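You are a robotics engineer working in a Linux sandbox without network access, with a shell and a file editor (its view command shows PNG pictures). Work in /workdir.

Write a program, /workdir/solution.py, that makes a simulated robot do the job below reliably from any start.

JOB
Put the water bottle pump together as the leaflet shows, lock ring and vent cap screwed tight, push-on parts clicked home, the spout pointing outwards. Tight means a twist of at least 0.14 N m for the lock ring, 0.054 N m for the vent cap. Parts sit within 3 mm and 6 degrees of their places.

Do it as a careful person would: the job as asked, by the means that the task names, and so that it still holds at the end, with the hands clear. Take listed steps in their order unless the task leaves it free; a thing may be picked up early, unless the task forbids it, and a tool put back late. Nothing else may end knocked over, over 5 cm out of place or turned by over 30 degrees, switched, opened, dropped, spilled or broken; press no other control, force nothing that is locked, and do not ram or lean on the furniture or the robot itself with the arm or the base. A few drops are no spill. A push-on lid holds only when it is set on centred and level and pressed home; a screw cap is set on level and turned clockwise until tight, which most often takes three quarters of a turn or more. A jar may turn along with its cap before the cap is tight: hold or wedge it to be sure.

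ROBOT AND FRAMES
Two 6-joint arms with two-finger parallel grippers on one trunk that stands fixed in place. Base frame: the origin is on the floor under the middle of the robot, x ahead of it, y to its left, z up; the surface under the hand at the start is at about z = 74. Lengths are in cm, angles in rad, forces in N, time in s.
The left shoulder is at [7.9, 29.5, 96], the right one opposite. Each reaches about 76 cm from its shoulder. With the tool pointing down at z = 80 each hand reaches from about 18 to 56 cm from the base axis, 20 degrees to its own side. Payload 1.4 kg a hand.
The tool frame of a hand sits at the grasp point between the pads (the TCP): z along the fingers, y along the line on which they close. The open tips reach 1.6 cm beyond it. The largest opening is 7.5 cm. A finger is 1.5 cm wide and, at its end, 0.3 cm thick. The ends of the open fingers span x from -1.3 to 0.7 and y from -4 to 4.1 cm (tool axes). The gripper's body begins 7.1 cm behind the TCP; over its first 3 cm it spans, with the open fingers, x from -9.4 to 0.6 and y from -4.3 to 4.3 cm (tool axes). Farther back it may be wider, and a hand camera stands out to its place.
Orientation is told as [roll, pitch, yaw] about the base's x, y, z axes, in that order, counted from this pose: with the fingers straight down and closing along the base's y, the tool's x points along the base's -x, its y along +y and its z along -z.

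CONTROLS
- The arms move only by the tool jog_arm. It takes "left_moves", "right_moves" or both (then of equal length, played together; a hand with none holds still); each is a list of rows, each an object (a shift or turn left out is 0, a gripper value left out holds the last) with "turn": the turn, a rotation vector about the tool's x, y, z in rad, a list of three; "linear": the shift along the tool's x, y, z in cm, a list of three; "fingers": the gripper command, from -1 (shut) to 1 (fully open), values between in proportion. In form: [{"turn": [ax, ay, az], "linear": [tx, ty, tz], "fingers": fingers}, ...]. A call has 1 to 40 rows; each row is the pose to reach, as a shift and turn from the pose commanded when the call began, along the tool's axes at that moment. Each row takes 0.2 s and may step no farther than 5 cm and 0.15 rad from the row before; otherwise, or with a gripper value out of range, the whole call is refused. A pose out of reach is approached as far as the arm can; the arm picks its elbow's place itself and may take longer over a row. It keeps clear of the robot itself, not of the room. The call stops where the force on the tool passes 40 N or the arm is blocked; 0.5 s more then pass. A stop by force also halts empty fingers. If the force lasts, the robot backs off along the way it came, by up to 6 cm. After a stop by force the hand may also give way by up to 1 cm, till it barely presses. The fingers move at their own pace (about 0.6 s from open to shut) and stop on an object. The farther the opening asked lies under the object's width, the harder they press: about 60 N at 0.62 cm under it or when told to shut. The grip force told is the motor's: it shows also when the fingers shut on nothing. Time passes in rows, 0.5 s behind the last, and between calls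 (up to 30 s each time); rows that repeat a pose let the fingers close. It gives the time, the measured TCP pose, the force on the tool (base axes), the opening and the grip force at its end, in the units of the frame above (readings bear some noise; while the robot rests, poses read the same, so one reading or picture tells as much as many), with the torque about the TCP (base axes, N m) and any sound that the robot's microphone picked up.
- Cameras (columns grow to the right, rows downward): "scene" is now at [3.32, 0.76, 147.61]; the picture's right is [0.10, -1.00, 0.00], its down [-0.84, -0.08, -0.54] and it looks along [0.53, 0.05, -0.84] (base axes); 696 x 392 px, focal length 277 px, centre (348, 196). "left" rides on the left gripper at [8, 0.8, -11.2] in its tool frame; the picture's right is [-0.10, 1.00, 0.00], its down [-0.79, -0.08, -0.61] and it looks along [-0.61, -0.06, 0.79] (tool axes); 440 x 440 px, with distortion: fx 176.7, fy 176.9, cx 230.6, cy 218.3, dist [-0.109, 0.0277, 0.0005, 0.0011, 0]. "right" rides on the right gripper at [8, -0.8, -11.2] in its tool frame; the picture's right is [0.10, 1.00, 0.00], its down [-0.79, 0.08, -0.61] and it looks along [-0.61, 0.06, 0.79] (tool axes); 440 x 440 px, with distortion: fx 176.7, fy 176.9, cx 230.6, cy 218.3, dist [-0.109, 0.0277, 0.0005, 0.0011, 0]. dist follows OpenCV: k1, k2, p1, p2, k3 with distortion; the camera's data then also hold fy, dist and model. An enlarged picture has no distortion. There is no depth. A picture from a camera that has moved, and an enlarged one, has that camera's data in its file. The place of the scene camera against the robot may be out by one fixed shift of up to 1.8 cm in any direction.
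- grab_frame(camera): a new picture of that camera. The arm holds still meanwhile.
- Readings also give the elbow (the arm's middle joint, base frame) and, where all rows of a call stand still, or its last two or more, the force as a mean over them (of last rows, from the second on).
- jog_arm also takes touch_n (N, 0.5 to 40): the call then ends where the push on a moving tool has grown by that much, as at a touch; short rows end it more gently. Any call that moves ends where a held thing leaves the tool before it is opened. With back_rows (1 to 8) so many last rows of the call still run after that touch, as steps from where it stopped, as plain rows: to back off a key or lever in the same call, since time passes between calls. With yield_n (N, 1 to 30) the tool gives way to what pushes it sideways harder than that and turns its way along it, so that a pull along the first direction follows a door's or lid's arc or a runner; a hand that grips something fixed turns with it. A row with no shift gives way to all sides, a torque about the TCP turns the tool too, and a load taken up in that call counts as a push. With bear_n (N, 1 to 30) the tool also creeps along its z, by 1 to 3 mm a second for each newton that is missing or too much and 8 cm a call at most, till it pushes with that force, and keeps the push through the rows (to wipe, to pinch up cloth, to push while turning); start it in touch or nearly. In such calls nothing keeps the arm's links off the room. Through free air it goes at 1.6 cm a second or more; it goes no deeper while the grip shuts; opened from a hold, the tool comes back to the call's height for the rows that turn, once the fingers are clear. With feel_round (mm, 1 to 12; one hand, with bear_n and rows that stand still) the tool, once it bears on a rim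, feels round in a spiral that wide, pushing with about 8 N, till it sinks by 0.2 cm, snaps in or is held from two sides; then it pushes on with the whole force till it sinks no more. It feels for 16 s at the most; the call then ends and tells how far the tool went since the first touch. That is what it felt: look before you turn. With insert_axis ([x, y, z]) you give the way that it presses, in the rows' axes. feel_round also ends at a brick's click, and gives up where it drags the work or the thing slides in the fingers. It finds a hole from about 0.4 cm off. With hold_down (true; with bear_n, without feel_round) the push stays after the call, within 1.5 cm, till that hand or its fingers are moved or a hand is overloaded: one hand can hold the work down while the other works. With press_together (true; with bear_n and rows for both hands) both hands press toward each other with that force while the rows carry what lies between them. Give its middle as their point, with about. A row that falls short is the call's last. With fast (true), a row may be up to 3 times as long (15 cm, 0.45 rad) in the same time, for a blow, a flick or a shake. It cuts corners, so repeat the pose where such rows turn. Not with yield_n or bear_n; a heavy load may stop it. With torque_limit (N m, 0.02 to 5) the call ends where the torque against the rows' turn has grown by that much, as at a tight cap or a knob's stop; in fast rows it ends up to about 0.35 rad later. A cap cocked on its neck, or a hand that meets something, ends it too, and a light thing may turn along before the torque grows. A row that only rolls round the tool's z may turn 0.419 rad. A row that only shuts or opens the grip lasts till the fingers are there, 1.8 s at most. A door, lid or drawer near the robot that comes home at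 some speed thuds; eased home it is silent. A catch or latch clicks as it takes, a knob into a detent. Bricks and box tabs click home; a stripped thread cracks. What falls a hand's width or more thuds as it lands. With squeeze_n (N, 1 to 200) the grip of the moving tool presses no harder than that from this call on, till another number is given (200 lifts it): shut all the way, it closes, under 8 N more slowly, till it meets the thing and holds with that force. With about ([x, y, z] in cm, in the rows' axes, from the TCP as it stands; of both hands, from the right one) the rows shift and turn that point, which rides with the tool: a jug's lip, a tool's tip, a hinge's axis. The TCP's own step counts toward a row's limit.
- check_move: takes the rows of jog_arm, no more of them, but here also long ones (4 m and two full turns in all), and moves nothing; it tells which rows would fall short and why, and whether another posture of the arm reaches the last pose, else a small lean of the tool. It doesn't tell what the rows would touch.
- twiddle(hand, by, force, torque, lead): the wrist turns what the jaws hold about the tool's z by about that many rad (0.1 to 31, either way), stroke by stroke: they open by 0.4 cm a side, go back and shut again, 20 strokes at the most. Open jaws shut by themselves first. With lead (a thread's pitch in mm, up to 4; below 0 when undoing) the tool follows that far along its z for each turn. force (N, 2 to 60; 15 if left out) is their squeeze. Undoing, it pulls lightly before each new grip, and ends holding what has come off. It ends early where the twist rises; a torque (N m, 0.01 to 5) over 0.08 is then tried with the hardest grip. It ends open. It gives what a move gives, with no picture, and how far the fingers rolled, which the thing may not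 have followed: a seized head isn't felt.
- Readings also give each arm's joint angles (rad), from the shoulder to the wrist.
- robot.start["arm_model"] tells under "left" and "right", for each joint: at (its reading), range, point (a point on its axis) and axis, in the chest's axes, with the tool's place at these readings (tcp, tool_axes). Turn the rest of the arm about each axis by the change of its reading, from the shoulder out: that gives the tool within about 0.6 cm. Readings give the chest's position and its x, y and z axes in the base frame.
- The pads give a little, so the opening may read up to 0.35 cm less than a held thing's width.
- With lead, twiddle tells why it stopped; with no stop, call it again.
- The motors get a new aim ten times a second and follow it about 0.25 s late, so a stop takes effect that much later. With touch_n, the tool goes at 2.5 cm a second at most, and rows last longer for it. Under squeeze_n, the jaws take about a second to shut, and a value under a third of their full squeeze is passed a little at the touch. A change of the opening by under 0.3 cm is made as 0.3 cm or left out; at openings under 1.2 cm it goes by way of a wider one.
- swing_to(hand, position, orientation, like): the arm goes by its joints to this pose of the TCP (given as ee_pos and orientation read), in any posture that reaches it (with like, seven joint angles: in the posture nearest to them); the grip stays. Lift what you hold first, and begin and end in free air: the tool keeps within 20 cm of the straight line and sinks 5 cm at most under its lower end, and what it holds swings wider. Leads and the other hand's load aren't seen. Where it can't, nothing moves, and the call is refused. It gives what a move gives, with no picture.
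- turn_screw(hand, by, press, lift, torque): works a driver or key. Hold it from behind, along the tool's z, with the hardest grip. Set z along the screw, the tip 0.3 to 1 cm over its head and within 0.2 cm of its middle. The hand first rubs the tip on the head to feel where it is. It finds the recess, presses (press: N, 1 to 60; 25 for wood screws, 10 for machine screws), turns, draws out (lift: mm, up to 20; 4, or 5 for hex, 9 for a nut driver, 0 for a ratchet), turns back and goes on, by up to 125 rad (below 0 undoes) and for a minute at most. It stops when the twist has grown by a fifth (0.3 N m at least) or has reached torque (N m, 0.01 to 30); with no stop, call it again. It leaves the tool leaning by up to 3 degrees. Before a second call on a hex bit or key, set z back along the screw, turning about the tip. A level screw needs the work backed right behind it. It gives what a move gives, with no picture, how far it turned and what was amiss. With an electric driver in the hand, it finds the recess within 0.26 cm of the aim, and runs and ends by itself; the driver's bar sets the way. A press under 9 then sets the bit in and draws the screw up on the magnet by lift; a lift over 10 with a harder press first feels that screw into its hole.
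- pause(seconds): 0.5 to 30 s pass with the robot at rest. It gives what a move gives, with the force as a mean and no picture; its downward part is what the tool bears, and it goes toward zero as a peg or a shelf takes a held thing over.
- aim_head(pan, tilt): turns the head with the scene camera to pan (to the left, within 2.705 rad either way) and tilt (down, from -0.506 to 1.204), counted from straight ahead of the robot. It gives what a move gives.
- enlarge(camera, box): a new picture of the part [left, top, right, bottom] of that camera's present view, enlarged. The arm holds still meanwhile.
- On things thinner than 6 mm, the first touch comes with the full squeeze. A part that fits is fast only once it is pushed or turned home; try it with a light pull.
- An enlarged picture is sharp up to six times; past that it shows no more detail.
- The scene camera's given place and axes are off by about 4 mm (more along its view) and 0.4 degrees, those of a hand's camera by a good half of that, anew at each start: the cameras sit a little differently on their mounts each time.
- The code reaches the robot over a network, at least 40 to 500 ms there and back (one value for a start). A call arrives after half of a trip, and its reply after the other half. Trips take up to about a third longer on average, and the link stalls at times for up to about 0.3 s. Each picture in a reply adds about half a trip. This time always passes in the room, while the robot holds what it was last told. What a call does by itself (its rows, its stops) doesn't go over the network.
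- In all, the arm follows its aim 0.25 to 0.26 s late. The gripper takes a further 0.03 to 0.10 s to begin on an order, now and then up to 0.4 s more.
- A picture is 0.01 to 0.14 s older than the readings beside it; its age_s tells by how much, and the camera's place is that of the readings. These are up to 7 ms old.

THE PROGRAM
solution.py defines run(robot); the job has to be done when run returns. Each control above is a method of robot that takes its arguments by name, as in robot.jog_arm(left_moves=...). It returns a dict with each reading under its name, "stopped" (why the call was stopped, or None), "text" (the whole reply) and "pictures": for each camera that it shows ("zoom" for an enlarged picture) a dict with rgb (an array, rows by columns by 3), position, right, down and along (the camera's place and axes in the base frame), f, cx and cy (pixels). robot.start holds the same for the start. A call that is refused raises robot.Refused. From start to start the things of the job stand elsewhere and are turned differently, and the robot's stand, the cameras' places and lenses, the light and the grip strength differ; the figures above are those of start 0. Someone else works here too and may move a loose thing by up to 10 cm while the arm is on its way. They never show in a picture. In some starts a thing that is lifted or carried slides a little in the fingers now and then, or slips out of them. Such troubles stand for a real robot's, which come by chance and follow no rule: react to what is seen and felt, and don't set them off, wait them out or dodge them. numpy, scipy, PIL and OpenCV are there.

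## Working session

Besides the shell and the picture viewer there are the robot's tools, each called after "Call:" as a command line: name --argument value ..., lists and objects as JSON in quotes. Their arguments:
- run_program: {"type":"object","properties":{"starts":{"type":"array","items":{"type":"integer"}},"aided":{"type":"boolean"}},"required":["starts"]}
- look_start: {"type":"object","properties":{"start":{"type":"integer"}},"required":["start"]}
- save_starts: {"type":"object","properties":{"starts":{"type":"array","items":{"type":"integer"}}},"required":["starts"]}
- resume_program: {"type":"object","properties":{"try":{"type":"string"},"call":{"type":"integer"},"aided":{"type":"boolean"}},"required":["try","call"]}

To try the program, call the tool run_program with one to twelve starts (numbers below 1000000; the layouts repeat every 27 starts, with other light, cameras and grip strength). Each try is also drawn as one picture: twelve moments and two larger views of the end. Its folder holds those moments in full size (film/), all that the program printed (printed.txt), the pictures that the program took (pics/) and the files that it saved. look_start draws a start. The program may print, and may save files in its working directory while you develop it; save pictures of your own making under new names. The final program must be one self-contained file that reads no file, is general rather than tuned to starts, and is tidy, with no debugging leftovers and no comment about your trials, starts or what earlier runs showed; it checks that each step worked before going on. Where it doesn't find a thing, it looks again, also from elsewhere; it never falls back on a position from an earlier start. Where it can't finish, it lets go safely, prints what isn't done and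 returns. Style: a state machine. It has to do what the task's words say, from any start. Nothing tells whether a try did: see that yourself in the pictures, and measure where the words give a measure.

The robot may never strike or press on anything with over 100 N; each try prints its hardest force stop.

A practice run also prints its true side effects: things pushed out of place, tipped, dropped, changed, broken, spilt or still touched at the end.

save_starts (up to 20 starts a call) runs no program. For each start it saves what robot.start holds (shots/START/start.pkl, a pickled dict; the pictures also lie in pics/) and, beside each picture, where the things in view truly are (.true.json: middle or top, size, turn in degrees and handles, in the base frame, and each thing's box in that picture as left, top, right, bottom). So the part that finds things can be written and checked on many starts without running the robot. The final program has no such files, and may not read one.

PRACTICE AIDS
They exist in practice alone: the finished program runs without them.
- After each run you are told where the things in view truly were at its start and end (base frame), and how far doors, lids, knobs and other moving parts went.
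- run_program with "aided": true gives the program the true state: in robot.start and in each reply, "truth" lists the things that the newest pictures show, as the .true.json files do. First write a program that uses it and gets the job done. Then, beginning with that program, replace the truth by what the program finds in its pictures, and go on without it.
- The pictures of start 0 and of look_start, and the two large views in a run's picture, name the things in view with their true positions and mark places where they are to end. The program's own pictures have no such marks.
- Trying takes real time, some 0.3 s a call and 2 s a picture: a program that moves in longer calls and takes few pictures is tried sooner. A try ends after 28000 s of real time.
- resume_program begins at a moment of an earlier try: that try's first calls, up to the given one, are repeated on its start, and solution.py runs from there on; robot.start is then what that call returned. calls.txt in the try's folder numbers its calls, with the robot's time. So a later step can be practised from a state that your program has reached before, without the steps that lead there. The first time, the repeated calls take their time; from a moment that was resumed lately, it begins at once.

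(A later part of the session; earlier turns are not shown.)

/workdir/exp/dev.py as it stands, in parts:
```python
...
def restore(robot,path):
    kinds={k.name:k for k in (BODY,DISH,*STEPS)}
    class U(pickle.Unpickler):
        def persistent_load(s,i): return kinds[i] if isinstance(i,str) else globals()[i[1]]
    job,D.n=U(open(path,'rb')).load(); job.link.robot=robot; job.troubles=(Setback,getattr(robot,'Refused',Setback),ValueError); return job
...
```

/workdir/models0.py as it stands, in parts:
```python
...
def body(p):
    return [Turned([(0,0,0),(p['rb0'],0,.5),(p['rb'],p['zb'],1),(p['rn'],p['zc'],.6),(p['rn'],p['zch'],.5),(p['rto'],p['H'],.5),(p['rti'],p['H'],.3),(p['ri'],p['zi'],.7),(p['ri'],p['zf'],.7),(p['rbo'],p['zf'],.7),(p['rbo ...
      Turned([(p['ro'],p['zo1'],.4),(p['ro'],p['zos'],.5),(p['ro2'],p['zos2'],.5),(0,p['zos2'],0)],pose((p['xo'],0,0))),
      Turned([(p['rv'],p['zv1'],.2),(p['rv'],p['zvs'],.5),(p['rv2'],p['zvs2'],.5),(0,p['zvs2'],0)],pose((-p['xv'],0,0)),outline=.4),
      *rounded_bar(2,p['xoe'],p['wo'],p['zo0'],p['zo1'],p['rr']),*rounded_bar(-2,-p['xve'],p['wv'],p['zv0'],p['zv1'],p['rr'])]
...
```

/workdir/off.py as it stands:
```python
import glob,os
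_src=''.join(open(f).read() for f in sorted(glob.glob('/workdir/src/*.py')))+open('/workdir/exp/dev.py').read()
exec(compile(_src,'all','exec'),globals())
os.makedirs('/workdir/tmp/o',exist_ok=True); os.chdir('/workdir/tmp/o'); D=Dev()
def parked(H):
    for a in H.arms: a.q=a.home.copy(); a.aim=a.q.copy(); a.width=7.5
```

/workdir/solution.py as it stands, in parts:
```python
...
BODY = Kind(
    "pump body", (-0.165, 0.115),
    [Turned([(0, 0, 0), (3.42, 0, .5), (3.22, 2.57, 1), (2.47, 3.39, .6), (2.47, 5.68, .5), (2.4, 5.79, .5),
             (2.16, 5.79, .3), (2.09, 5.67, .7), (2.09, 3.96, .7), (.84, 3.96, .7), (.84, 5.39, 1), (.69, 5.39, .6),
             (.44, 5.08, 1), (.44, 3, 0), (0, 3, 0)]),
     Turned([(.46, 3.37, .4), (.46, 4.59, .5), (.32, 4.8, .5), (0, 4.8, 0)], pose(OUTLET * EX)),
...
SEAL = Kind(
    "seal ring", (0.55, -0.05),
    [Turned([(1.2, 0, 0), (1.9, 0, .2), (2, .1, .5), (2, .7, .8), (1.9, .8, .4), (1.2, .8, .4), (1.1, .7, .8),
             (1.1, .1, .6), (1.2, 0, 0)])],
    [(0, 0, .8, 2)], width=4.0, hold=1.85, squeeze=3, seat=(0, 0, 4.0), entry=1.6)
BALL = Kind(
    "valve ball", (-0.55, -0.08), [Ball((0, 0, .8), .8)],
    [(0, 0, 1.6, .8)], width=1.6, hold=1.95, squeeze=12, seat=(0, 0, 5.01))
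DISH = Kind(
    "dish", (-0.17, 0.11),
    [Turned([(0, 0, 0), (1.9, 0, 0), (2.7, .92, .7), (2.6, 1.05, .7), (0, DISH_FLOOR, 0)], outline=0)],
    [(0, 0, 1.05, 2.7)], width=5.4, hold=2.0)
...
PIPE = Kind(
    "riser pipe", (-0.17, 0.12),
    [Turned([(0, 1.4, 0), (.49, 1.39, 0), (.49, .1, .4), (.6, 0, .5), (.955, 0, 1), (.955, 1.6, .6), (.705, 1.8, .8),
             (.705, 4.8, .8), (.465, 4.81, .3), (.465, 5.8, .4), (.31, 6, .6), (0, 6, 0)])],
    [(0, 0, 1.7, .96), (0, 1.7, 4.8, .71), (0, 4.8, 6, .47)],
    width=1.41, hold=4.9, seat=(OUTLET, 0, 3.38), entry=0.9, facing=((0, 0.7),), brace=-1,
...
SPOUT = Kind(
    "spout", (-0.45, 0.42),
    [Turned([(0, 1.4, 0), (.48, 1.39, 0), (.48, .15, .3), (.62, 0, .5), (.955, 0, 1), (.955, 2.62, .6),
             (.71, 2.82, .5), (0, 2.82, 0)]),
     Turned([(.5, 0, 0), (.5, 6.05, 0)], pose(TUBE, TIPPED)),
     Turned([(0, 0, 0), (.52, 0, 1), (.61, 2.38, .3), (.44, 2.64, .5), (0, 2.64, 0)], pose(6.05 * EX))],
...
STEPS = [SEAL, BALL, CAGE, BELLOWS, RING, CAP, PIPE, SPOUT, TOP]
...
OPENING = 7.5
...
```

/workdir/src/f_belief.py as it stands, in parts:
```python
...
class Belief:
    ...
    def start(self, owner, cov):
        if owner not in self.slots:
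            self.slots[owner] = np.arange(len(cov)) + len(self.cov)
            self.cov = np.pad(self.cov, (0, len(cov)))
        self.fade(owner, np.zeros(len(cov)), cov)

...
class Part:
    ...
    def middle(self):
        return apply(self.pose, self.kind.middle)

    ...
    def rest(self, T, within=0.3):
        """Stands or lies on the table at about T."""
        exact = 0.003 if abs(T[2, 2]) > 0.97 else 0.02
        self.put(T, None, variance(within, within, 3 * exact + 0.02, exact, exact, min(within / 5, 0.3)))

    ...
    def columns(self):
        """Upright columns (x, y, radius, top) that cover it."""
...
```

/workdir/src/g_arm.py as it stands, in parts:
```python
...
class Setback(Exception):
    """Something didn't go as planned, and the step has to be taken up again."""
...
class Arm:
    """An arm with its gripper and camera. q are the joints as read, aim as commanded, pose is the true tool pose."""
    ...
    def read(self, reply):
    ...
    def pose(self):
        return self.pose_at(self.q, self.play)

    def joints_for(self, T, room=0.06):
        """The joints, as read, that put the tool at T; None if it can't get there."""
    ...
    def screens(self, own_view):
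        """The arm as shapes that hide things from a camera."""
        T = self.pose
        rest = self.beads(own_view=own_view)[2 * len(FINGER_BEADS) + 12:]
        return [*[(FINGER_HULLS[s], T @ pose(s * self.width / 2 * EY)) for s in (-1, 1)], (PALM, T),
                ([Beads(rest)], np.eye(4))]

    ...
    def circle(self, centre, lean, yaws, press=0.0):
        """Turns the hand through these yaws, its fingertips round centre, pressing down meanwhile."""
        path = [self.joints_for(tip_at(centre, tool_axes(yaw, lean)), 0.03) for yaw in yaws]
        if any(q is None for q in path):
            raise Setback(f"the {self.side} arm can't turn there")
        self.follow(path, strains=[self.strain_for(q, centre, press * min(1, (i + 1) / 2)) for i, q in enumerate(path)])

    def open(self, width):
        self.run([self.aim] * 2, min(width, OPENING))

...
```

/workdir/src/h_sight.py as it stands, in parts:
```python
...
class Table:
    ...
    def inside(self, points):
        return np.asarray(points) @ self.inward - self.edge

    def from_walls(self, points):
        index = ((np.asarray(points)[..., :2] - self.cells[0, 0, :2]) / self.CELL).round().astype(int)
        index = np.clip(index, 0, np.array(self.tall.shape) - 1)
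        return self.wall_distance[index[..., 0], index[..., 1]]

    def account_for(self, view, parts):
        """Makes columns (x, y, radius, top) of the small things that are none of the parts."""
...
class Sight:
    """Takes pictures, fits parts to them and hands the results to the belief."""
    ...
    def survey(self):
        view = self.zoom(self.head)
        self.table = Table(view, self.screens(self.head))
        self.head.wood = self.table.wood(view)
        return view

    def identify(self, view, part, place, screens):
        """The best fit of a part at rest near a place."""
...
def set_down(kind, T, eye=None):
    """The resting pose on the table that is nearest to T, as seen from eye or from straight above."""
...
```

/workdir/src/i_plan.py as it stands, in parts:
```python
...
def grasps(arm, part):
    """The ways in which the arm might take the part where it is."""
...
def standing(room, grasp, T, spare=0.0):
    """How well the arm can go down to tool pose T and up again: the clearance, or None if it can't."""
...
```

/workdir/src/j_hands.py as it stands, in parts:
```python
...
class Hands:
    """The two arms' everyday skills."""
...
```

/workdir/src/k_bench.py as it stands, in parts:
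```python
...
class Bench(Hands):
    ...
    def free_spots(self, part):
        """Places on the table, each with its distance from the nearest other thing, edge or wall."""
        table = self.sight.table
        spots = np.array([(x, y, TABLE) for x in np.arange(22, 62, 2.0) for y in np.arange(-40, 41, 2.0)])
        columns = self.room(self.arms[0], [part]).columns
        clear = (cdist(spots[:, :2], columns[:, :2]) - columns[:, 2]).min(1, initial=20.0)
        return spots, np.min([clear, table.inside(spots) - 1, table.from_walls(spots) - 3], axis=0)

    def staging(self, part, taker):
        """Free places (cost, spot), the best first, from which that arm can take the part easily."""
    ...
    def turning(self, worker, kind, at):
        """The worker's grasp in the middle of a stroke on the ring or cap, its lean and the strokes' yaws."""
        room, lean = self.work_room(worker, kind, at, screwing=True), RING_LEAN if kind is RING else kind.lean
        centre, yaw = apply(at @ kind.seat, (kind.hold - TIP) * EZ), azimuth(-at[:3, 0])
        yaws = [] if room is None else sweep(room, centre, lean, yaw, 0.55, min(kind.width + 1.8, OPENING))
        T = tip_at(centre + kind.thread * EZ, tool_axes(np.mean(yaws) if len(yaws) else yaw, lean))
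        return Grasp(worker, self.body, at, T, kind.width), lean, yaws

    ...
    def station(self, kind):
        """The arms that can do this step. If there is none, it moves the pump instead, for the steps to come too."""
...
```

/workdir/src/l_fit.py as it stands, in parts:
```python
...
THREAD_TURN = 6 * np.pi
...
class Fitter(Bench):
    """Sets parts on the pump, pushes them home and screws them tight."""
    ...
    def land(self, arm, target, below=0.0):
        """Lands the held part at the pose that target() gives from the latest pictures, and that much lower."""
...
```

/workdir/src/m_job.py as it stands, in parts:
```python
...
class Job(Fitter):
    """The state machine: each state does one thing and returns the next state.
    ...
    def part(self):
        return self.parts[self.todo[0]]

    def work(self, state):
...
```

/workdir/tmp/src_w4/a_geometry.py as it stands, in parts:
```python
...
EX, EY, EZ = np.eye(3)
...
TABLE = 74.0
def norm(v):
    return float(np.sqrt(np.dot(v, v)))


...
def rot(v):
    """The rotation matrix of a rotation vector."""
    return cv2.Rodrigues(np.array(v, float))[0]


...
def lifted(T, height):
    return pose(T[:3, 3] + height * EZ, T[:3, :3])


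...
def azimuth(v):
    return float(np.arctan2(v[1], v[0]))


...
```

```bash
cd /workdir && cat > tmp/q.py <<'EOF'
exec(open('/workdir/off.py').read())
import json
H=restore(None,'/workdir/runs/031_start1/cp/41_survey.pkl')
for k in (PIPE,SPOUT,BODY): print(k.name,H.parts[k].pose.round(2),H.parts[k].middle)
for t in json.load(open('/workdir/shots/1/pics/000_scene.true.json')):
    if t['name'] in('spout','riser pipe','pump body'): print(t)
for s in range(20):
    T={}
    for c in ('scene','left','right'):
        for t in json.load(open('/workdir/shots/%d/pics/000_%s.true.json'%(s,c))): T[t['name']]=t
    print(s,[k.name for k in (BODY,*STEPS) if k.name not in T],[n for n in T if n not in [k.name for k in (BODY,*STEPS)]])
EOF
python tmp/q.py | cut -c1-400; sed -n 1,75p src/d_fit.py
```

```text
riser pipe [[ 0.02  0.97 -0.24 41.76]
 [ 0.08 -0.24 -0.97 -1.44]
 [-1.   -0.   -0.08 75.09]
 [ 0.    0.    0.    1.  ]] [41.03 -4.34 74.84]
spout [[ 0.1  -0.   -0.99 46.28]
 [-0.99 -0.06 -0.1  10.07]
 [-0.06  1.   -0.01 74.91]
 [ 0.    0.    0.    1.  ]] [45.17  7.1  74.74]
pump body [[ -0.66  -0.75   0.    45.67]
 [  0.75  -0.66   0.   -16.48]
 [ -0.     0.     1.    74.  ]
 [  0.     0.     0.     1.  ]] [ 45.57 -16.36  76.9 ]

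# ---------------------------------------------------------------- fitting shapes to pictures

def camera_frame(picture):
    axes = np.array([picture["right"], picture["down"], picture["along"]], float).T
    return pose(picture["position"], Rotation.from_matrix(axes).as_matrix())


class View:
    """An undistorted picture with its camera."""

    def __init__(self, picture):
        self.frame = self.told = camera_frame(picture)
        self.f, self.centre = float(picture["f"]), np.array([picture["cx"], picture["cy"]], float) - 0.5
        self.rgb = np.ascontiguousarray(picture["rgb"])
        self.size = np.array(self.rgb.shape[1::-1])
        r, g, b = cv2.split(cv2.GaussianBlur(self.rgb.astype(np.float32), (0, 0), 0.8))
        self.planes = cv2.merge([(r + g + b) / 3, 1.2 * (r - g), 1.2 * (b - g)])

    @property
    def eye(self):
        return self.frame[:3, 3]

    def project(self, points):
        c = apply(inv(self.frame), points)
        return self.centre + self.f * c[..., :2] / np.maximum(c[..., 2:], 1e-3)

    def ray(self, pixel):
        return self.frame[:3, :3] @ unit(np.r_[(np.asarray(pixel) - self.centre) / self.f, 1])

    def on_plane(self, pixel, z):
        d = self.ray(pixel)
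        return self.eye + d * (z - self.eye[2]) / min(d[2], -1e-3)

    def inside(self, pixels, margin=2):
        return ((pixels > margin) & (pixels < self.size - 1 - margin)).all(-1)

    def sample(self, image, pixels):
        return cv2.remap(image, pixels.astype(np.float32), None, cv2.INTER_LINEAR, borderMode=cv2.BORDER_REPLICATE)


class Outline:
    """The visible edges of some things in a view, and how they move with the first thing's pose."""

    def __init__(self, view, things, screens=(), spacing=5.0):
        origin = things[0][1][:3, 3]
        step = spacing * norm(view.eye - origin) / view.f
        rows = []
        for shape, T in things:
            e = np.vstack([piece.edges(apply(inv(T), view.eye), step) for piece in shape])
            R = T[:3, :3]
            rows.append(np.c_[apply(T, e[:, :3]), e[:, 3:6] @ R.T, e[:, 6:9] @ R.T, e[:, 9]])
        e = np.vstack(rows)
        e = e[view.inside(view.project(e[:, :3]))]
        e = e[~hidden([*things, *screens], e[:, :3] + 0.025 * e[:, 6:9], view.eye)]
        self.points, self.weight = e[:, :3], e[:, 9]
        self.pixels = view.project(self.points)
        t = view.project(self.points + 0.01 * e[:, 3:6]) - self.pixels
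        self.along = t / np.maximum(np.linalg.norm(t, axis=1, keepdims=True), 1e-9)
        self.across = np.c_[self.along[:, 1], -self.along[:, 0]]
        depth = apply(inv(view.frame), self.points)[:, 2:]
        g = np.c_[view.f * self.across, -((self.pixels - view.centre) * self.across).sum(1)] / depth
        g = g @ view.frame[:3, :3].T
        self.jacobian = np.c_[g, np.cross(self.points - origin, g)]

    def find_edges(self, view, reach, keep=5):
        """For each point, the offsets across the outline of the clearest edges, and their clearness."""
        s = np.arange(-reach - 2, reach + 3)
        line = self.pixels[:, None] + s[None, :, None] * self.across[:, None]
        profile = sum(view.sample(view.planes, line + k * self.along[:, None]) for k in (-1.5, 0, 1.5)) / 3
        g = np.linalg.norm(profile[:, 2:] - profile[:, :-2], axis=2) / 2
        left, mid, right = g[:, :-2], g[:, 1:-1], g[:, 2:]
        contrast = mid / (0.02 * profile[:, 2:-2, 0] + 1.2)
        clear = np.where((mid > left) & (mid >= right), contrast ** 2 / (1 + contrast ** 2), 0)
        clear *= np.sqrt(mid / (ndimage.maximum_filter1d(g, 9, axis=1)[:, 1:-1] + 1e-6))Traceback (most recent call last):
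  File "/workdir/tmp/q.py", line 6, in <module>
    if t['name'] in('spout','riser pipe','pump body'): print(t)
       ~^^^^^^^^
TypeError: string indices must be integers, not 'str'
```

```bash
cd /workdir && cat > tmp/q.py <<'EOF'
import json
J=json.load(open('/workdir/shots/1/pics/000_scene.true.json')); print(list(J)); key=[k for k in J if isinstance(J[k],list)][0]
for t in J[key]:
    if t['name'] in('spout','riser pipe','pump body'): print(t)
names="pump body,seal ring,valve ball,bellows,valve cage,lock ring,vent cap,riser pipe,spout,press top".split(',')
for s in range(20):
    T={}
    for c in ('scene','left','right'):
        for t in json.load(open('/workdir/shots/%d/pics/000_%s.true.json'%(s,c)))[key]: T[t['name']]=t
    print(s,[k for k in names if k not in T],len(T))
EOF
python tmp/q.py | cut -c1-400
```

```text
['time_s', 'things']
{'name': 'pump body', 'centre': [45.3, -16.1, 76.9], 'size': [11.5, 6.8, 5.8], 'yaw': 131.0, 'tilt': 0, 'foot_top_z': [74.0, 79.8], 'box': [409, 188, 443, 219]}
{'name': 'riser pipe', 'centre': [40.8, -4.0, 74.8], 'size': [1.9, 1.9, 6.0], 'yaw': -178.0, 'tilt': 94, 'foot_top_z': [73.4, 76.2], 'box': [367, 213, 391, 225]}
{'name': 'spout', 'centre': [44.9, 7.3, 74.8], 'size': [7.6, 1.9, 2.8], 'yaw': -85.0, 'tilt': 90, 'foot_top_z': [73.6, 75.9], 'box': [321, 197, 350, 210]}
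0 [] 16
1 [] 13
2 [] 16
3 [] 11
4 [] 11
5 ['valve ball'] 12
6 [] 16
7 [] 16
8 [] 16
9 [] 13
10 [] 11
11 [] 12
12 [] 11
13 [] 14
14 [] 14
15 [] 13
16 [] 13
17 [] 16
18 [] 13
19 [] 13
```

```bash
cd /workdir && cat > plansim.py <<'EOF'
import glob,sys,json,pickle,time,traceback
exec(compile(''.join(open(f).read() for f in sorted(glob.glob('/workdir/src/*.py'))),'all','exec'),globals())
np.set_printoptions(precision=2,suppress=True,linewidth=200)
cv2.setNumThreads(1)
class Fake:
    class Refused(Exception): pass
    def __init__(s,n): s.start=pickle.load(open('/workdir/shots/%d/start.pkl'%n,'rb'))
    def aim_head(s,**k): return {}
    def grab_frame(s,camera): return s.start
    def enlarge(s,camera,box): return {'pictures':{'zoom':s.start['pictures']['scene']}}
LOG=[]
def follow(s,path,width=None,strains=None,**o):
    s.q=np.array(path[-1]); s.aim=s.q+s.way*.02
    if width is not None: s.width=width; s.grip_force=0
Arm.follow=follow
Arm.hover=lambda s,*a,**k: False
def descend(s,T,point):
    q=s.joints_for(T,0.0)
    if q is None: raise Setback('descend out of reach')
    follow(s,[q])
Arm.descend=descend
Arm.sink=lambda s,T,p,d: follow(s,[s.joints_for(lifted(s.pose,-d),-1)])
def bear(s,p,f): s.link.clicked|=f>15
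Arm.bear=bear
def relax(s,width=None):
    s.strain=np.zeros(6)
    if width: s.width=width; s.grip_force=0
Arm.relax=relax
def open_(s,w): s.width=min(w,OPENING); s.grip_force=0
Arm.open=open_
def shut(s,f): s.width=s.load and s.width or s.expect; s.grip_force=20
Arm.shut=shut
_reach=Hands.reach
def reach(s,part,g): g.arm.expect=g.width; _reach(s,part,g)
Hands.reach=reach
Sight.look=lambda *a,**k: True
Sight.find=lambda s: None
def hook(s,arm,place): s.land(arm,lambda: lifted(s.body.pose@place,3))
Fitter.hook=hook
_stroke=Fitter.stroke
def stroke(s,arm,part,lean,yaws,grip):
    _stroke(s,arm,part,lean,yaws,grip); s.turned=s.turned+np.ptp(yaws) if grip else 0
    return float(s.turned>THREAD_TURN)
Fitter.stroke=stroke
def note(name,fmt):
    fn=getattr(Job,name)
    def g(s,*a,**k): LOG.append(fmt(s,*a,**k)); return fn(s,*a,**k)
    setattr(Job,name,g)
short=lambda k:k.name.split()[-1] if k is not SEAL else 'seal'
note('take',lambda s,p,g:'%s:%s%s'%(short(p.kind),g.arm.side[0].upper(),'(%.1f)'%g.slant if g.slant else ''))
note('put_down',lambda s,a,T:'->(%d,%d,%d)'%(*T[:2,3],np.degrees(azimuth(T[:3,0]))))
note('advance',lambda s:'|')
_screw=Job.screw
def screw(s,arm,part): LOG.append('span%.1f'%np.ptp(s.turning(arm,part.kind,s.body.pose)[2])); _screw(s,arm,part)
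Job.screw=screw
def build(n,seed=0):
    rng=np.random.default_rng(n+1000*seed); J=Job(Fake(n)); T={}
    for c in ('scene','left','right'):
        for t in json.load(open('/workdir/shots/%d/pics/000_%s.true.json'%(n,c)))['things']: T[t['name']]=t
    view=J.sight.survey()
    for k,p in J.parts.items():
        if k is BALL: continue
        t=T['small dish' if k is DISH else k.name]; c=np.array(t['centre']); yaw=np.radians(t['yaw'])
        if k is PIPE:
            f=J.sight.identify(view,p,c,J.sight.screens(J.sight.head))
            R=set_down(k,f.T)[:3,:3] if f.score>.5 and abs(f.T[2,2])<.5 and not seed else rot(rng.uniform(0,6.3)*EZ)@k.lying[0][:3,:3]; z=k.lying[0][2,3]
        elif k is SPOUT: L=k.lying[rng.integers(2)]; R=rot(yaw*EZ)@L[:3,:3]; z=L[2,3]
        else: R=rot(yaw*EZ); z=0
        p.rest(pose((*(c-R@k.middle)[:2],TABLE+z),R))
    J.sight.table.account_for(view,[p for p in J.parts.values() if p.parent is None])
    for a in J.arms: follow(a,[a.home],OPENING)
    J.uncalibrated=[]
    return J
def shove(J,p,rng):
    spots,clear=J.free_spots(p); d=np.linalg.norm(spots-p.middle,axis=1); ok=np.flatnonzero((clear>p.kind.radius+1)&(d>6)&(d<10))
    if len(ok): p.rest(pose((spots[rng.choice(ok)]-p.middle)*(1,1,0))@p.pose)
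if __name__=='__main__':
    seed=int(sys.argv[1])
    for n in map(int,sys.argv[2:]):
        LOG.clear(); J=build(n,seed); t=time.process_time(); rng=np.random.default_rng(seed*100+n)
        if seed:
            for k in (BODY,*STEPS):
                if k is not BALL and rng.random()<.3: shove(J,J.parts[k],rng)
        print_=print
        def print(*a): LOG.append('\n   !! '+' '.join(map(str,a))+'\n  ') if 'put together' not in a[0] else None
        PATIENCE=20
        try: J.work(J.survey)
        except Exception: LOG.append(traceback.format_exc())
        del print
        print('%d body(%d,%d) %.0fs %s:'%(n,*build(n).body.pose[:2,3],time.process_time()-t,'DONE' if not J.todo else 'FAIL'),*LOG,flush=True)
EOF
export OMP_NUM_THREADS=1 OPENBLAS_NUM_THREADS=1; (timeout 550 python plansim.py 0 0 1 2 3 4 5 6 7 8 9 > tmp/ps_a.txt 2>&1 &) ; timeout 550 python plansim.py 0 10 11 12 13 14 15 16 17 18 19 > tmp/ps_b.txt 2>&1; sleep 5; cat tmp/ps_a.txt tmp/ps_b.txt | cut -c1-600 | uniq
```

```text
0 body(49,1) 12s DONE: seal:L(0.8) ->(38,32,-98) seal:L(0.2) | ball:L(0.2) | cage:L | body:L ->(40,8,-131) bellows:L | ring:L(0.6) ->(44,34,164) ring:L span0.9 | cap:L(0.6) ->(44,40,-112) cap:L span1.1 | body:L ->(36,14,72) pipe:R(0.2) pipe:L | spout:R(0.7) spout:L | top:R ->(34,-4,5) top:L |
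1 body(45,-16) 10s DONE: seal:L(0.6) ->(36,2,80) seal:R | ball:L(0.6) | cage:R | bellows:L ->(38,6,-43) bellows:R | ring:L(0.4) ->(36,2,87) ring:R span0.6 | body:R ->(42,-18,109) cap:R(0.4) ->(38,-38,97) cap:R span1.1 | body:R ->(40,-16,-70) pipe:L(0.2) ->(41,33,-173) pipe:L(0.2) pipe:R | spout:L(0.7) spout:R | top:R(0.4) ->(42,-36,69) top:R |
2 body(59,0) 8s FAIL: body:R(0.6) ->(40,-6,133) seal:L | ball:L | cage:L | bellows:R(0.8) ->(44,-34,18) bellows:R | 
   !! fetch: no way to bring the lock ring
   
   !! fetch: no way to bring the lock ring
   
   !! fetch: no way to bring the lock ring
   
   !! fetch: no way to bring the lock ring
   
   !! fetch: no way to bring the lock ring
   
   !! fetch: no way to bring the lock ring
   
   !! fetch: no way to bring the lock ring
   
   !! Not done: lock ring, vent cap, riser pipe, spout, press top
  
3 body(57,-11) 9s DONE: body:R(0.4) ->(38,-6,131) seal:L | ball:L | cage:L | bellows:R | ring:R(0.8) ->(38,-36,-50) ring:R span0.9 | cap:R span1.1 | body:R ->(40,4,44) pipe:R(0.5) pipe:L | spout:R(0.7) spout:L | top:L(0.8) ->(38,26,22) top:L |
4 body(49,1) 12s FAIL: seal:L | ball:L(0.2) | body:L(0.4) ->(37,-4,133) cage:L | bellows:L(0.6) ->(50,-10,25) bellows:R | 
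   !! fetch: no way to bring the lock ring
   
   !! fetch: no way to bring the lock ring
   
   !! fetch: no way to bring the lock ring
   
   !! fetch: no way to bring the lock ring
   
   !! fetch: no way to bring the lock ring
   
   !! fetch: no way to bring the lock ring
   
   !! fetch: no way to bring the lock ring
   
   !! Not done: lock ring, vent cap, riser pipe, spout, press top
  
5 body(42,-12) 11s FAIL: 
   !! fetch: no way to bring the seal ring
   
   !! fetch: no way to bring the seal ring
   
   !! fetch: no way to bring the seal ring
   
   !! fetch: no way to bring the seal ring
   
   !! fetch: no way to bring the seal ring
   
   !! fetch: no way to bring the seal ring
   
   !! fetch: no way to bring the seal ring
   
   !! Not done: seal ring, valve ball, valve cage, bellows, lock ring, vent cap, riser pipe, spout, press top
  
6 body(52,-11) 15s DONE: seal:L(0.6) ->(38,-10,139) seal:R(0.2) | ball:L(0.8) | cage:L ->(36,-8,140) cage:R(0.2) | body:R ->(39,-11,128) bellows:R(0.8) ->(40,-38,-63) bellows:R | ring:R(0.8) ->(40,-40,-145) ring:R span0.9 | cap:R(0.6) ->(38,-38,-4) cap:R span1.1 | body:R ->(40,-12,-51) pipe:L(0.9) ->(37,33,-173) pipe:L(0.2) pipe:R | spout:R(0.8) ->(42,15,-66) spout:L(0.7) spout:R | top:R |
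Traceback (most recent call last):
  File "/workdir/plansim.py", line 80, in <module>
    LOG.clear(); J=build(n,seed); t=time.process_time(); rng=np.random.default_rng(seed*100+n)
                   ~~~~~^^^^^^^^
  File "/workdir/plansim.py", line 63, in build
    t=T['small dish' if k is DISH else k.name]; c=np.array(t['centre']); yaw=np.radians(t['yaw'])
      ~^^^^^^^^^^^^^^^^^^^^^^^^^^^^^^^^^^^^^^^
KeyError: 'small dish'
10 body(34,-12) 12s FAIL: seal:L | ball:R(0.6) | cage:L(0.6) ->(32,10,-155) cage:R | body:R ->(38,-15,107) 
   !! fetch: no way to bring the bellows
   
   !! fetch: no way to bring the bellows
   
   !! fetch: no way to bring the bellows
   
   !! fetch: no way to bring the bellows
   
   !! fetch: no way to bring the bellows
   
   !! fetch: no way to bring the bellows
   
   !! Not done: bellows, lock ring, vent cap, riser pipe, spout, press top
  
11 body(34,-19) 11s FAIL: seal:R | ball:R(0.6) | cage:L ->(36,0,-140) cage:R | body:R ->(40,-13,127) 
   !! fetch: no way to bring the bellows
   
   !! fetch: no way to bring the bellows
   
   !! fetch: no way to bring the bellows
   
   !! fetch: no way to bring the bellows
   
   !! fetch: no way to bring the bellows
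   
   !! fetch: no way to bring the bellows
   
   !! Not done: bellows, lock ring, vent cap, riser pipe, spout, press top
  
12 body(37,-14) 9s DONE: seal:R(0.6) ->(40,-40,-40) seal:R | ball:R(0.8) | cage:L(0.4) ->(38,4,78) cage:R | body:R ->(40,6,-133) bellows:L(0.6) ->(40,36,-118) bellows:L | ring:L span0.8 | cap:L span1.1 | body:R ->(42,-8,-46) pipe:R(0.5) ->(35,11,-169) pipe:L(0.2) pipe:R | spout:R(0.9) ->(37,19,-59) spout:L(0.5) spout:R | top:R(0.4) ->(38,-34,65) top:R |
13 body(35,4) 1s FAIL: 
   !! fetch: no way to bring the seal ring
   
   !! fetch: no way to bring the seal ring
   
   !! fetch: no way to bring the seal ring
   
   !! fetch: no way to bring the seal ring
   
   !! fetch: no way to bring the seal ring
   
   !! fetch: no way to bring the seal ring
   
   !! fetch: no way to bring the seal ring
   
   !! Not done: seal ring, valve ball, valve cage, bellows, lock ring, vent cap, riser pipe, spout, press top
  
14 body(52,6) 11s DONE: body:R(0.6) ->(40,-22,88) seal:L ->(40,-2,97) seal:R | ball:R(0.8) | cage:R | bellows:L(0.8) ->(34,0,69) bellows:R | ring:R span0.8 | cap:R span0.9 | body:R ->(37,3,46) pipe:L(0.5) ->(38,-22,-123) pipe:R(0.2) pipe:L | spout:R ->(36,-28,81) spout:R(0.5) spout:L | top:L(0.6) ->(42,30,117) top:L |
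15 body(53,1) 12s DONE: body:R(0.6) ->(36,-14,107) seal:R | ball:R | cage:L(0.6) ->(50,-12,-160) cage:R | bellows:L(0.6) ->(50,-12,-177) bellows:R | ring:R(0.8) ->(42,-38,31) ring:R span0.8 | cap:R span1.0 | body:R ->(42,-12,-66) pipe:R(0.5) ->(39,13,-163) pipe:L(0.2) pipe:R | spout:R(0.9) ->(41,17,-60) spout:L(0.5) spout:R | top:R(0.8) ->(40,-32,-102) top:R |
16 body(53,-15) 14s FAIL: seal:R | ball:R(0.4) | cage:R | body:R ->(36,3,-131) bellows:L(0.2) | ring:L span0.9 | cap:L span1.1 | body:L ->(36,-3,-48) pipe:R(0.5) ->(35,17,156) pipe:L ->(33,19,158) pipe:L ->(33,19,158) pipe:L ->(33,19,158) pipe:L ->(33,19,158) pipe:L ->(33,19,158) pipe:L ->(33,19,158) pipe:L ->(33,19,158) pipe:L ->(33,19,158) 
   !! Not done: riser pipe, spout, press top
  
17 body(46,30) 11s DONE: seal:L | ball:L | cage:R(0.6) ->(32,-4,-130) cage:L | body:L(0.4) ->(40,-6,133) bellows:R(0.6) ->(38,-28,0) bellows:R | ring:R(0.6) ->(38,-34,165) ring:R span0.8 | cap:R span1.1 | body:R ->(42,-6,-45) pipe:L(0.5) pipe:R | spout:R(0.8) ->(46,20,-90) spout:L(0.7) spout:R | top:R |
18 body(55,5) 11s DONE: body:L(0.4) ->(38,4,-133) seal:L | ball:L | cage:L(0.8) ->(38,40,-2) cage:L | bellows:L(0.8) ->(40,26,104) bellows:L | ring:L(0.8) ->(40,34,141) ring:L span0.9 | cap:L span1.1 | body:R ->(38,-10,-51) pipe:L(0.7) ->(37,24,169) pipe:L(0.2) pipe:R | spout:R(0.9) ->(46,19,29) spout:L(0.5) spout:R | top:R |
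19 body(51,0) 12s DONE: body:L(0.4) ->(35,10,-109) seal:L | ball:L | cage:L | bellows:L | ring:L span0.8 | cap:L(0.8) ->(42,40,112) cap:L span0.9 | body:L ->(36,5,50) pipe:R(0.5) pipe:L | spout:R(0.5) ->(33,-12,-46) spout:R(0.7) spout:L | top:L |
```

```bash
cd /workdir && sed -i "s/        t=T\['small dish' if k is DISH else k.name\]; c=/        t=T.get('small dish',T.get('valve ball')) if k is DISH else T[k.name]; c=/" plansim.py && cat > tmp/q.py <<'EOF'
import sys; sys.argv=['x']; sys.path.insert(0,'/workdir')
from plansim import *
for n in range(20):
    J=build(n); out=[]
    for k,p in J.parts.items():
        d=min(norm((p.middle-a.chain.points[0])[:2]) for a in J.arms)
        ok=[]
        for a in J.arms:
            room=J.room(a,[p,p.parent or p],alone=True)
            ok.append(sum(standing(room,g,p.pose@g.tool) is not None for g in grasps(a,p)))
        if k is not DISH and (d>61 or d<27 or sum(ok)<4): out.append('%s(%d,%d) d%.1f wall%.1f %s'%(short(k),*p.middle[:2],d,J.sight.table.from_walls(p.middle),ok))
    print(n,'; '.join(out),flush=True)
EOF
OMP_NUM_THREADS=1 python tmp/q.py
```

```text
0 seal(57,-2) d58.6 wall4.5 [1, 2]
1 
2 
3 top(65,7) d63.5 wall5.5 [4, 0]
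4 
5 ring(68,31) d62.5 wall14.7 [8, 0]
6 ring(61,0) d63.1 wall12.0 [5, 1]; pipe(64,12) d61.3 wall9.0 [4, 0]
7 cage(65,4) d64.2 wall14.5 [5, 0]; ring(59,0) d61.3 wall14.5 [12, 0]; cap(52,-22) d47.4 wall0.7 [0, 0]; spout(25,-12) d26.3 wall9.9 [0, 0]; pipe(35,-29) d29.4 wall12.0 [0, 0]
8 cage(24,19) d21.2 wall33.5 [36, 0]; pipe(20,11) d23.2 wall36.0 [6, 0]
9 
10 
11 spout(25,13) d25.4 wall33.6 [12, 0]; bellows(26,23) d21.9 wall34.6 [40, 0]
12 spout(64,-7) d63.1 wall6.5 [0, 2]
13 seal(75,4) d74.2 wall13.5 [0, 0]; cage(58,-13) d55.1 wall8.3 [0, 0]; top(51,-19) d46.8 wall14.0 [3, 0]; spout(43,-26) d37.8 wall22.8 [0, 0]; bellows(65,-2) d65.0 wall10.6 [1, 0]; pipe(26,-19) d22.6 wall6.5 [0, 0]
14 
15 top(65,-4) d65.1 wall4.0 [0, 1]
16 
17 seal(30,31) d24.6 wall39.9 [44, 0]
18 cage(65,2) d65.0 wall4.5 [2, 1]
19 
```

```bash
cd /workdir && cat > tmp/q.py <<'EOF'
import sys; sys.argv=['x']; sys.path.insert(0,'/workdir')
from plansim import *
def plan_map(J):
    t=J.sight.table; S=4
    im=np.full(t.tall.shape+(3,),200,np.uint8); im[t.inside(t.cells)<0]=120; im[t.tall]=(0,0,160); im[t.small]=(0,160,0)
    im=cv2.resize(im,None,fx=2,fy=2,interpolation=0)
    px=lambda p:(int((p[1]+80)*S),int((p[0]-8)*S))
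    for x,y,r,z in t.strangers: cv2.circle(im,px((x,y)),int(r*S),(255,0,255),1)
    for p in J.parts.values():
        if p.loose:
            for x,y,r,z in p.columns(): cv2.circle(im,px((x,y)),max(1,int(r*S)),(255,0,0),1)
    return np.ascontiguousarray(im[::-1,::-1])
if __name__=='__main__':
    rows=[]
    for n in (7,13):
        J=build(n); m=plan_map(J); s=J.link.robot.start['pictures']['scene']['rgb'][:,:,::-1]
        s=(255*(s/255.)**.7).astype(np.uint8)
        rows.append(np.hstack([cv2.resize(s,(653,368)),m]))
    cv2.imwrite('/workdir/tmp/m.png',np.vstack(rows))
EOF
cp tmp/q.py tmp/pmap.py; OMP_NUM_THREADS=1 python tmp/q.py
```

```text
(no output)
```

View /workdir/tmp/m.png

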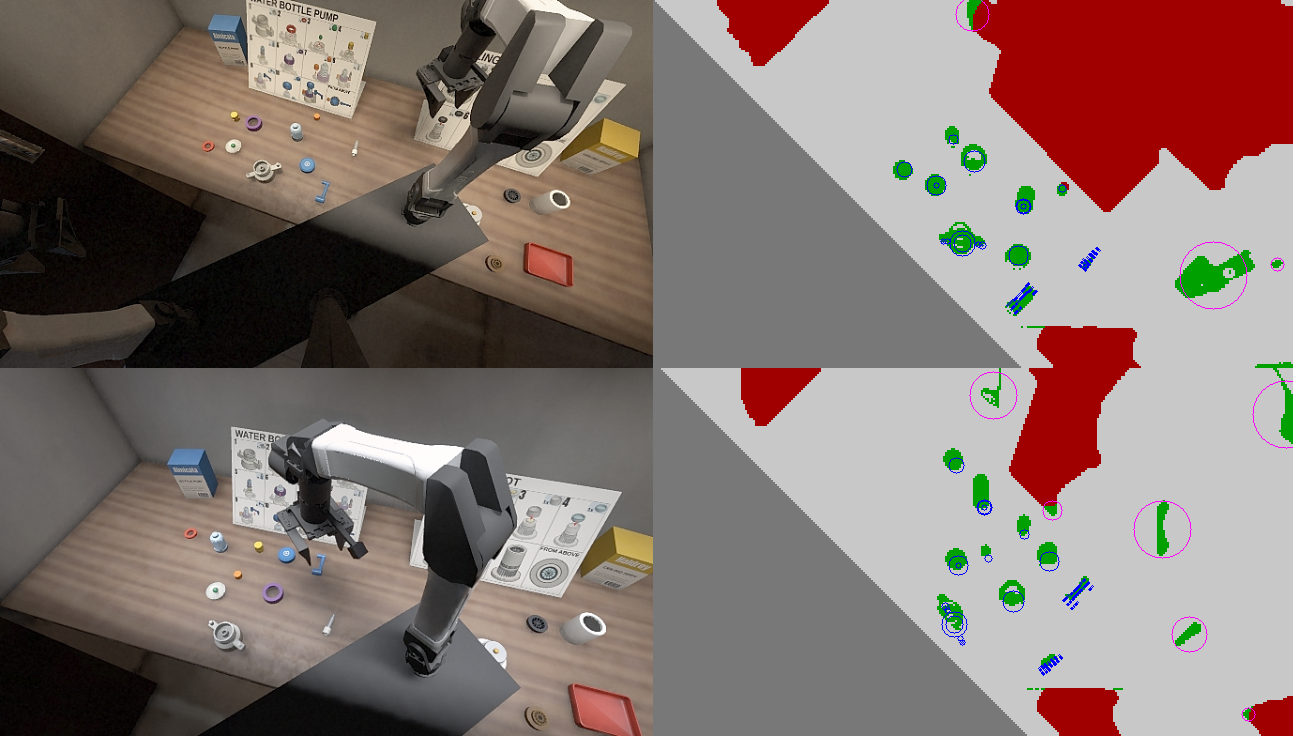

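```bash
cd /workdir && cat > tmp/q.py <<'EOF'
import sys; sys.argv=['x']; sys.path[:0]=['/workdir','/workdir/tmp']
import plansim
from plansim import *
from pmap import plan_map
class Stop(BaseException): pass
ims=[]
for n in (2,4,5,10,11):
    LOG.clear(); J=build(n)
    def rec(): raise Stop()
    J.recover=rec
    try: J.work(J.survey)
    except Stop: pass
    p=J.part; workers=J.station(p.kind)
    print(n,p.kind.name,p.middle,'body',J.body.middle,[w.side for w in workers])
    for a in J.arms:
        room=J.room(a,[p],alone=True)
        gs=[g for g in grasps(a,p) if standing(room,g,p.pose@g.tool) is not None]
        print('  ',a.side,sorted(set(g.slant for g in gs)),len(gs))
    for w in workers:
        st=J.staging(p,w); print('   staging',len(st),[(round(c,1),*s[:2].astype(int).tolist()) for c,s in st[:60:4]])
    ims.append(cv2.resize(plan_map(J),None,fx=.66,fy=.66,interpolation=cv2.INTER_AREA))
cv2.imwrite('/workdir/tmp/m.png',np.vstack([np.hstack(ims[:3]),np.hstack(ims[3:]+[ims[0]*0])]))
EOF
OMP_NUM_THREADS=1 python tmp/q.py | sed 's/np.float64//g'
```

```text
fetch: no way to bring the lock ring
2 lock ring [63.9  14.5  74.95] body [39.89 -5.89 76.9 ] ['right']
   left [0.6, 0.78] 12
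   right [] 0
   staging 89 [((0.0), 42, -30), ((0.0), 44, -32), ((0.0), 46, -34), ((0.0), 44, -28), ((0.0), 48, -28), ((0.1), 48, -36), ((0.3), 40, -38), ((0.5), 50, -30), ((0.6), 48, -24), ((1.0), 52, -30), ((1.0), 52, -34), ((1.5), 54, -30), ((1.8), 42, -26), ((2.3), 38, -40), ((2.3), 38, -34)]
fetch: no way to bring the lock ring
4 lock ring [60.9  23.2  74.95] body [37.89 -3.9  76.9 ] ['right']
   left [0.4, 0.6, 0.78] 21
   right [] 0
   staging 71 [((0.0), 40, -28), ((0.0), 44, -32), ((0.1), 40, -26), ((0.3), 42, -34), ((1.3), 38, -30), ((1.3), 38, -32), ((1.7), 46, -30), ((2.2), 38, -22), ((2.3), 46, -36), ((2.8), 48, -30), ((3.3), 54, -32), ((3.4), 46, -38), ((3.7), 40, -22), ((3.8), 36, -28), ((3.9), 50, -34)]
fetch: no way to bring the seal ring
5 seal ring [52.2 26.1 74.4] body [ 42.  -12.4  76.9] ['right']
   left [0, 0.2, 0.4, 0.6, 0.78] 42
   right [] 0
   staging 110 [((0.0), 40, -32), ((0.0), 44, -32), ((0.0), 46, -32), ((0.1), 48, -30), ((0.3), 46, -36), ((0.4), 42, -30), ((0.6), 50, -36), ((0.9), 38, -28), ((1.0), 52, -30), ((1.0), 42, -28), ((1.1), 48, -38), ((1.3), 48, -26), ((1.5), 38, -26), ((1.5), 54, -34), ((1.7), 54, -38)]
fetch: no way to bring the bellows
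10 bellows [35.8 28.9 77.6] body [ 37.96 -15.86  76.9 ] ['right']
   left [0, 0.2, 0.4, 0.6, 0.78] 47
   right [] 0
   staging 107 [((0.0), 42, -38), ((0.0), 46, -38), ((0.0), 40, -38), ((0.0), 38, -38), ((0.0), 48, -34), ((0.2), 40, -34), ((0.2), 46, -32), ((0.5), 44, -32), ((0.6), 50, -30), ((0.7), 36, -40), ((0.8), 40, -32), ((0.9), 34, -40), ((1.0), 52, -32), ((1.2), 52, -38), ((1.5), 54, -32)]
fetch: no way to bring the bellows
11 bellows [26.9 23.3 77.6] body [ 39.91 -13.9   76.9 ] ['right']
   left [0, 0.2, 0.4, 0.6, 0.78] 40
   right [] 0
   staging 149 [((0.0), 38, -40), ((0.0), 46, -38), ((0.0), 42, -40), ((0.0), 40, -36), ((0.0), 44, -40), ((0.0), 40, -38), ((0.1), 48, -36), ((0.2), 40, -32), ((0.4), 36, -36), ((0.5), 46, -30), ((0.7), 50, -38), ((0.8), 42, -30), ((0.9), 40, -30), ((1.0), 52, -30), ((1.1), 52, -28)]
```

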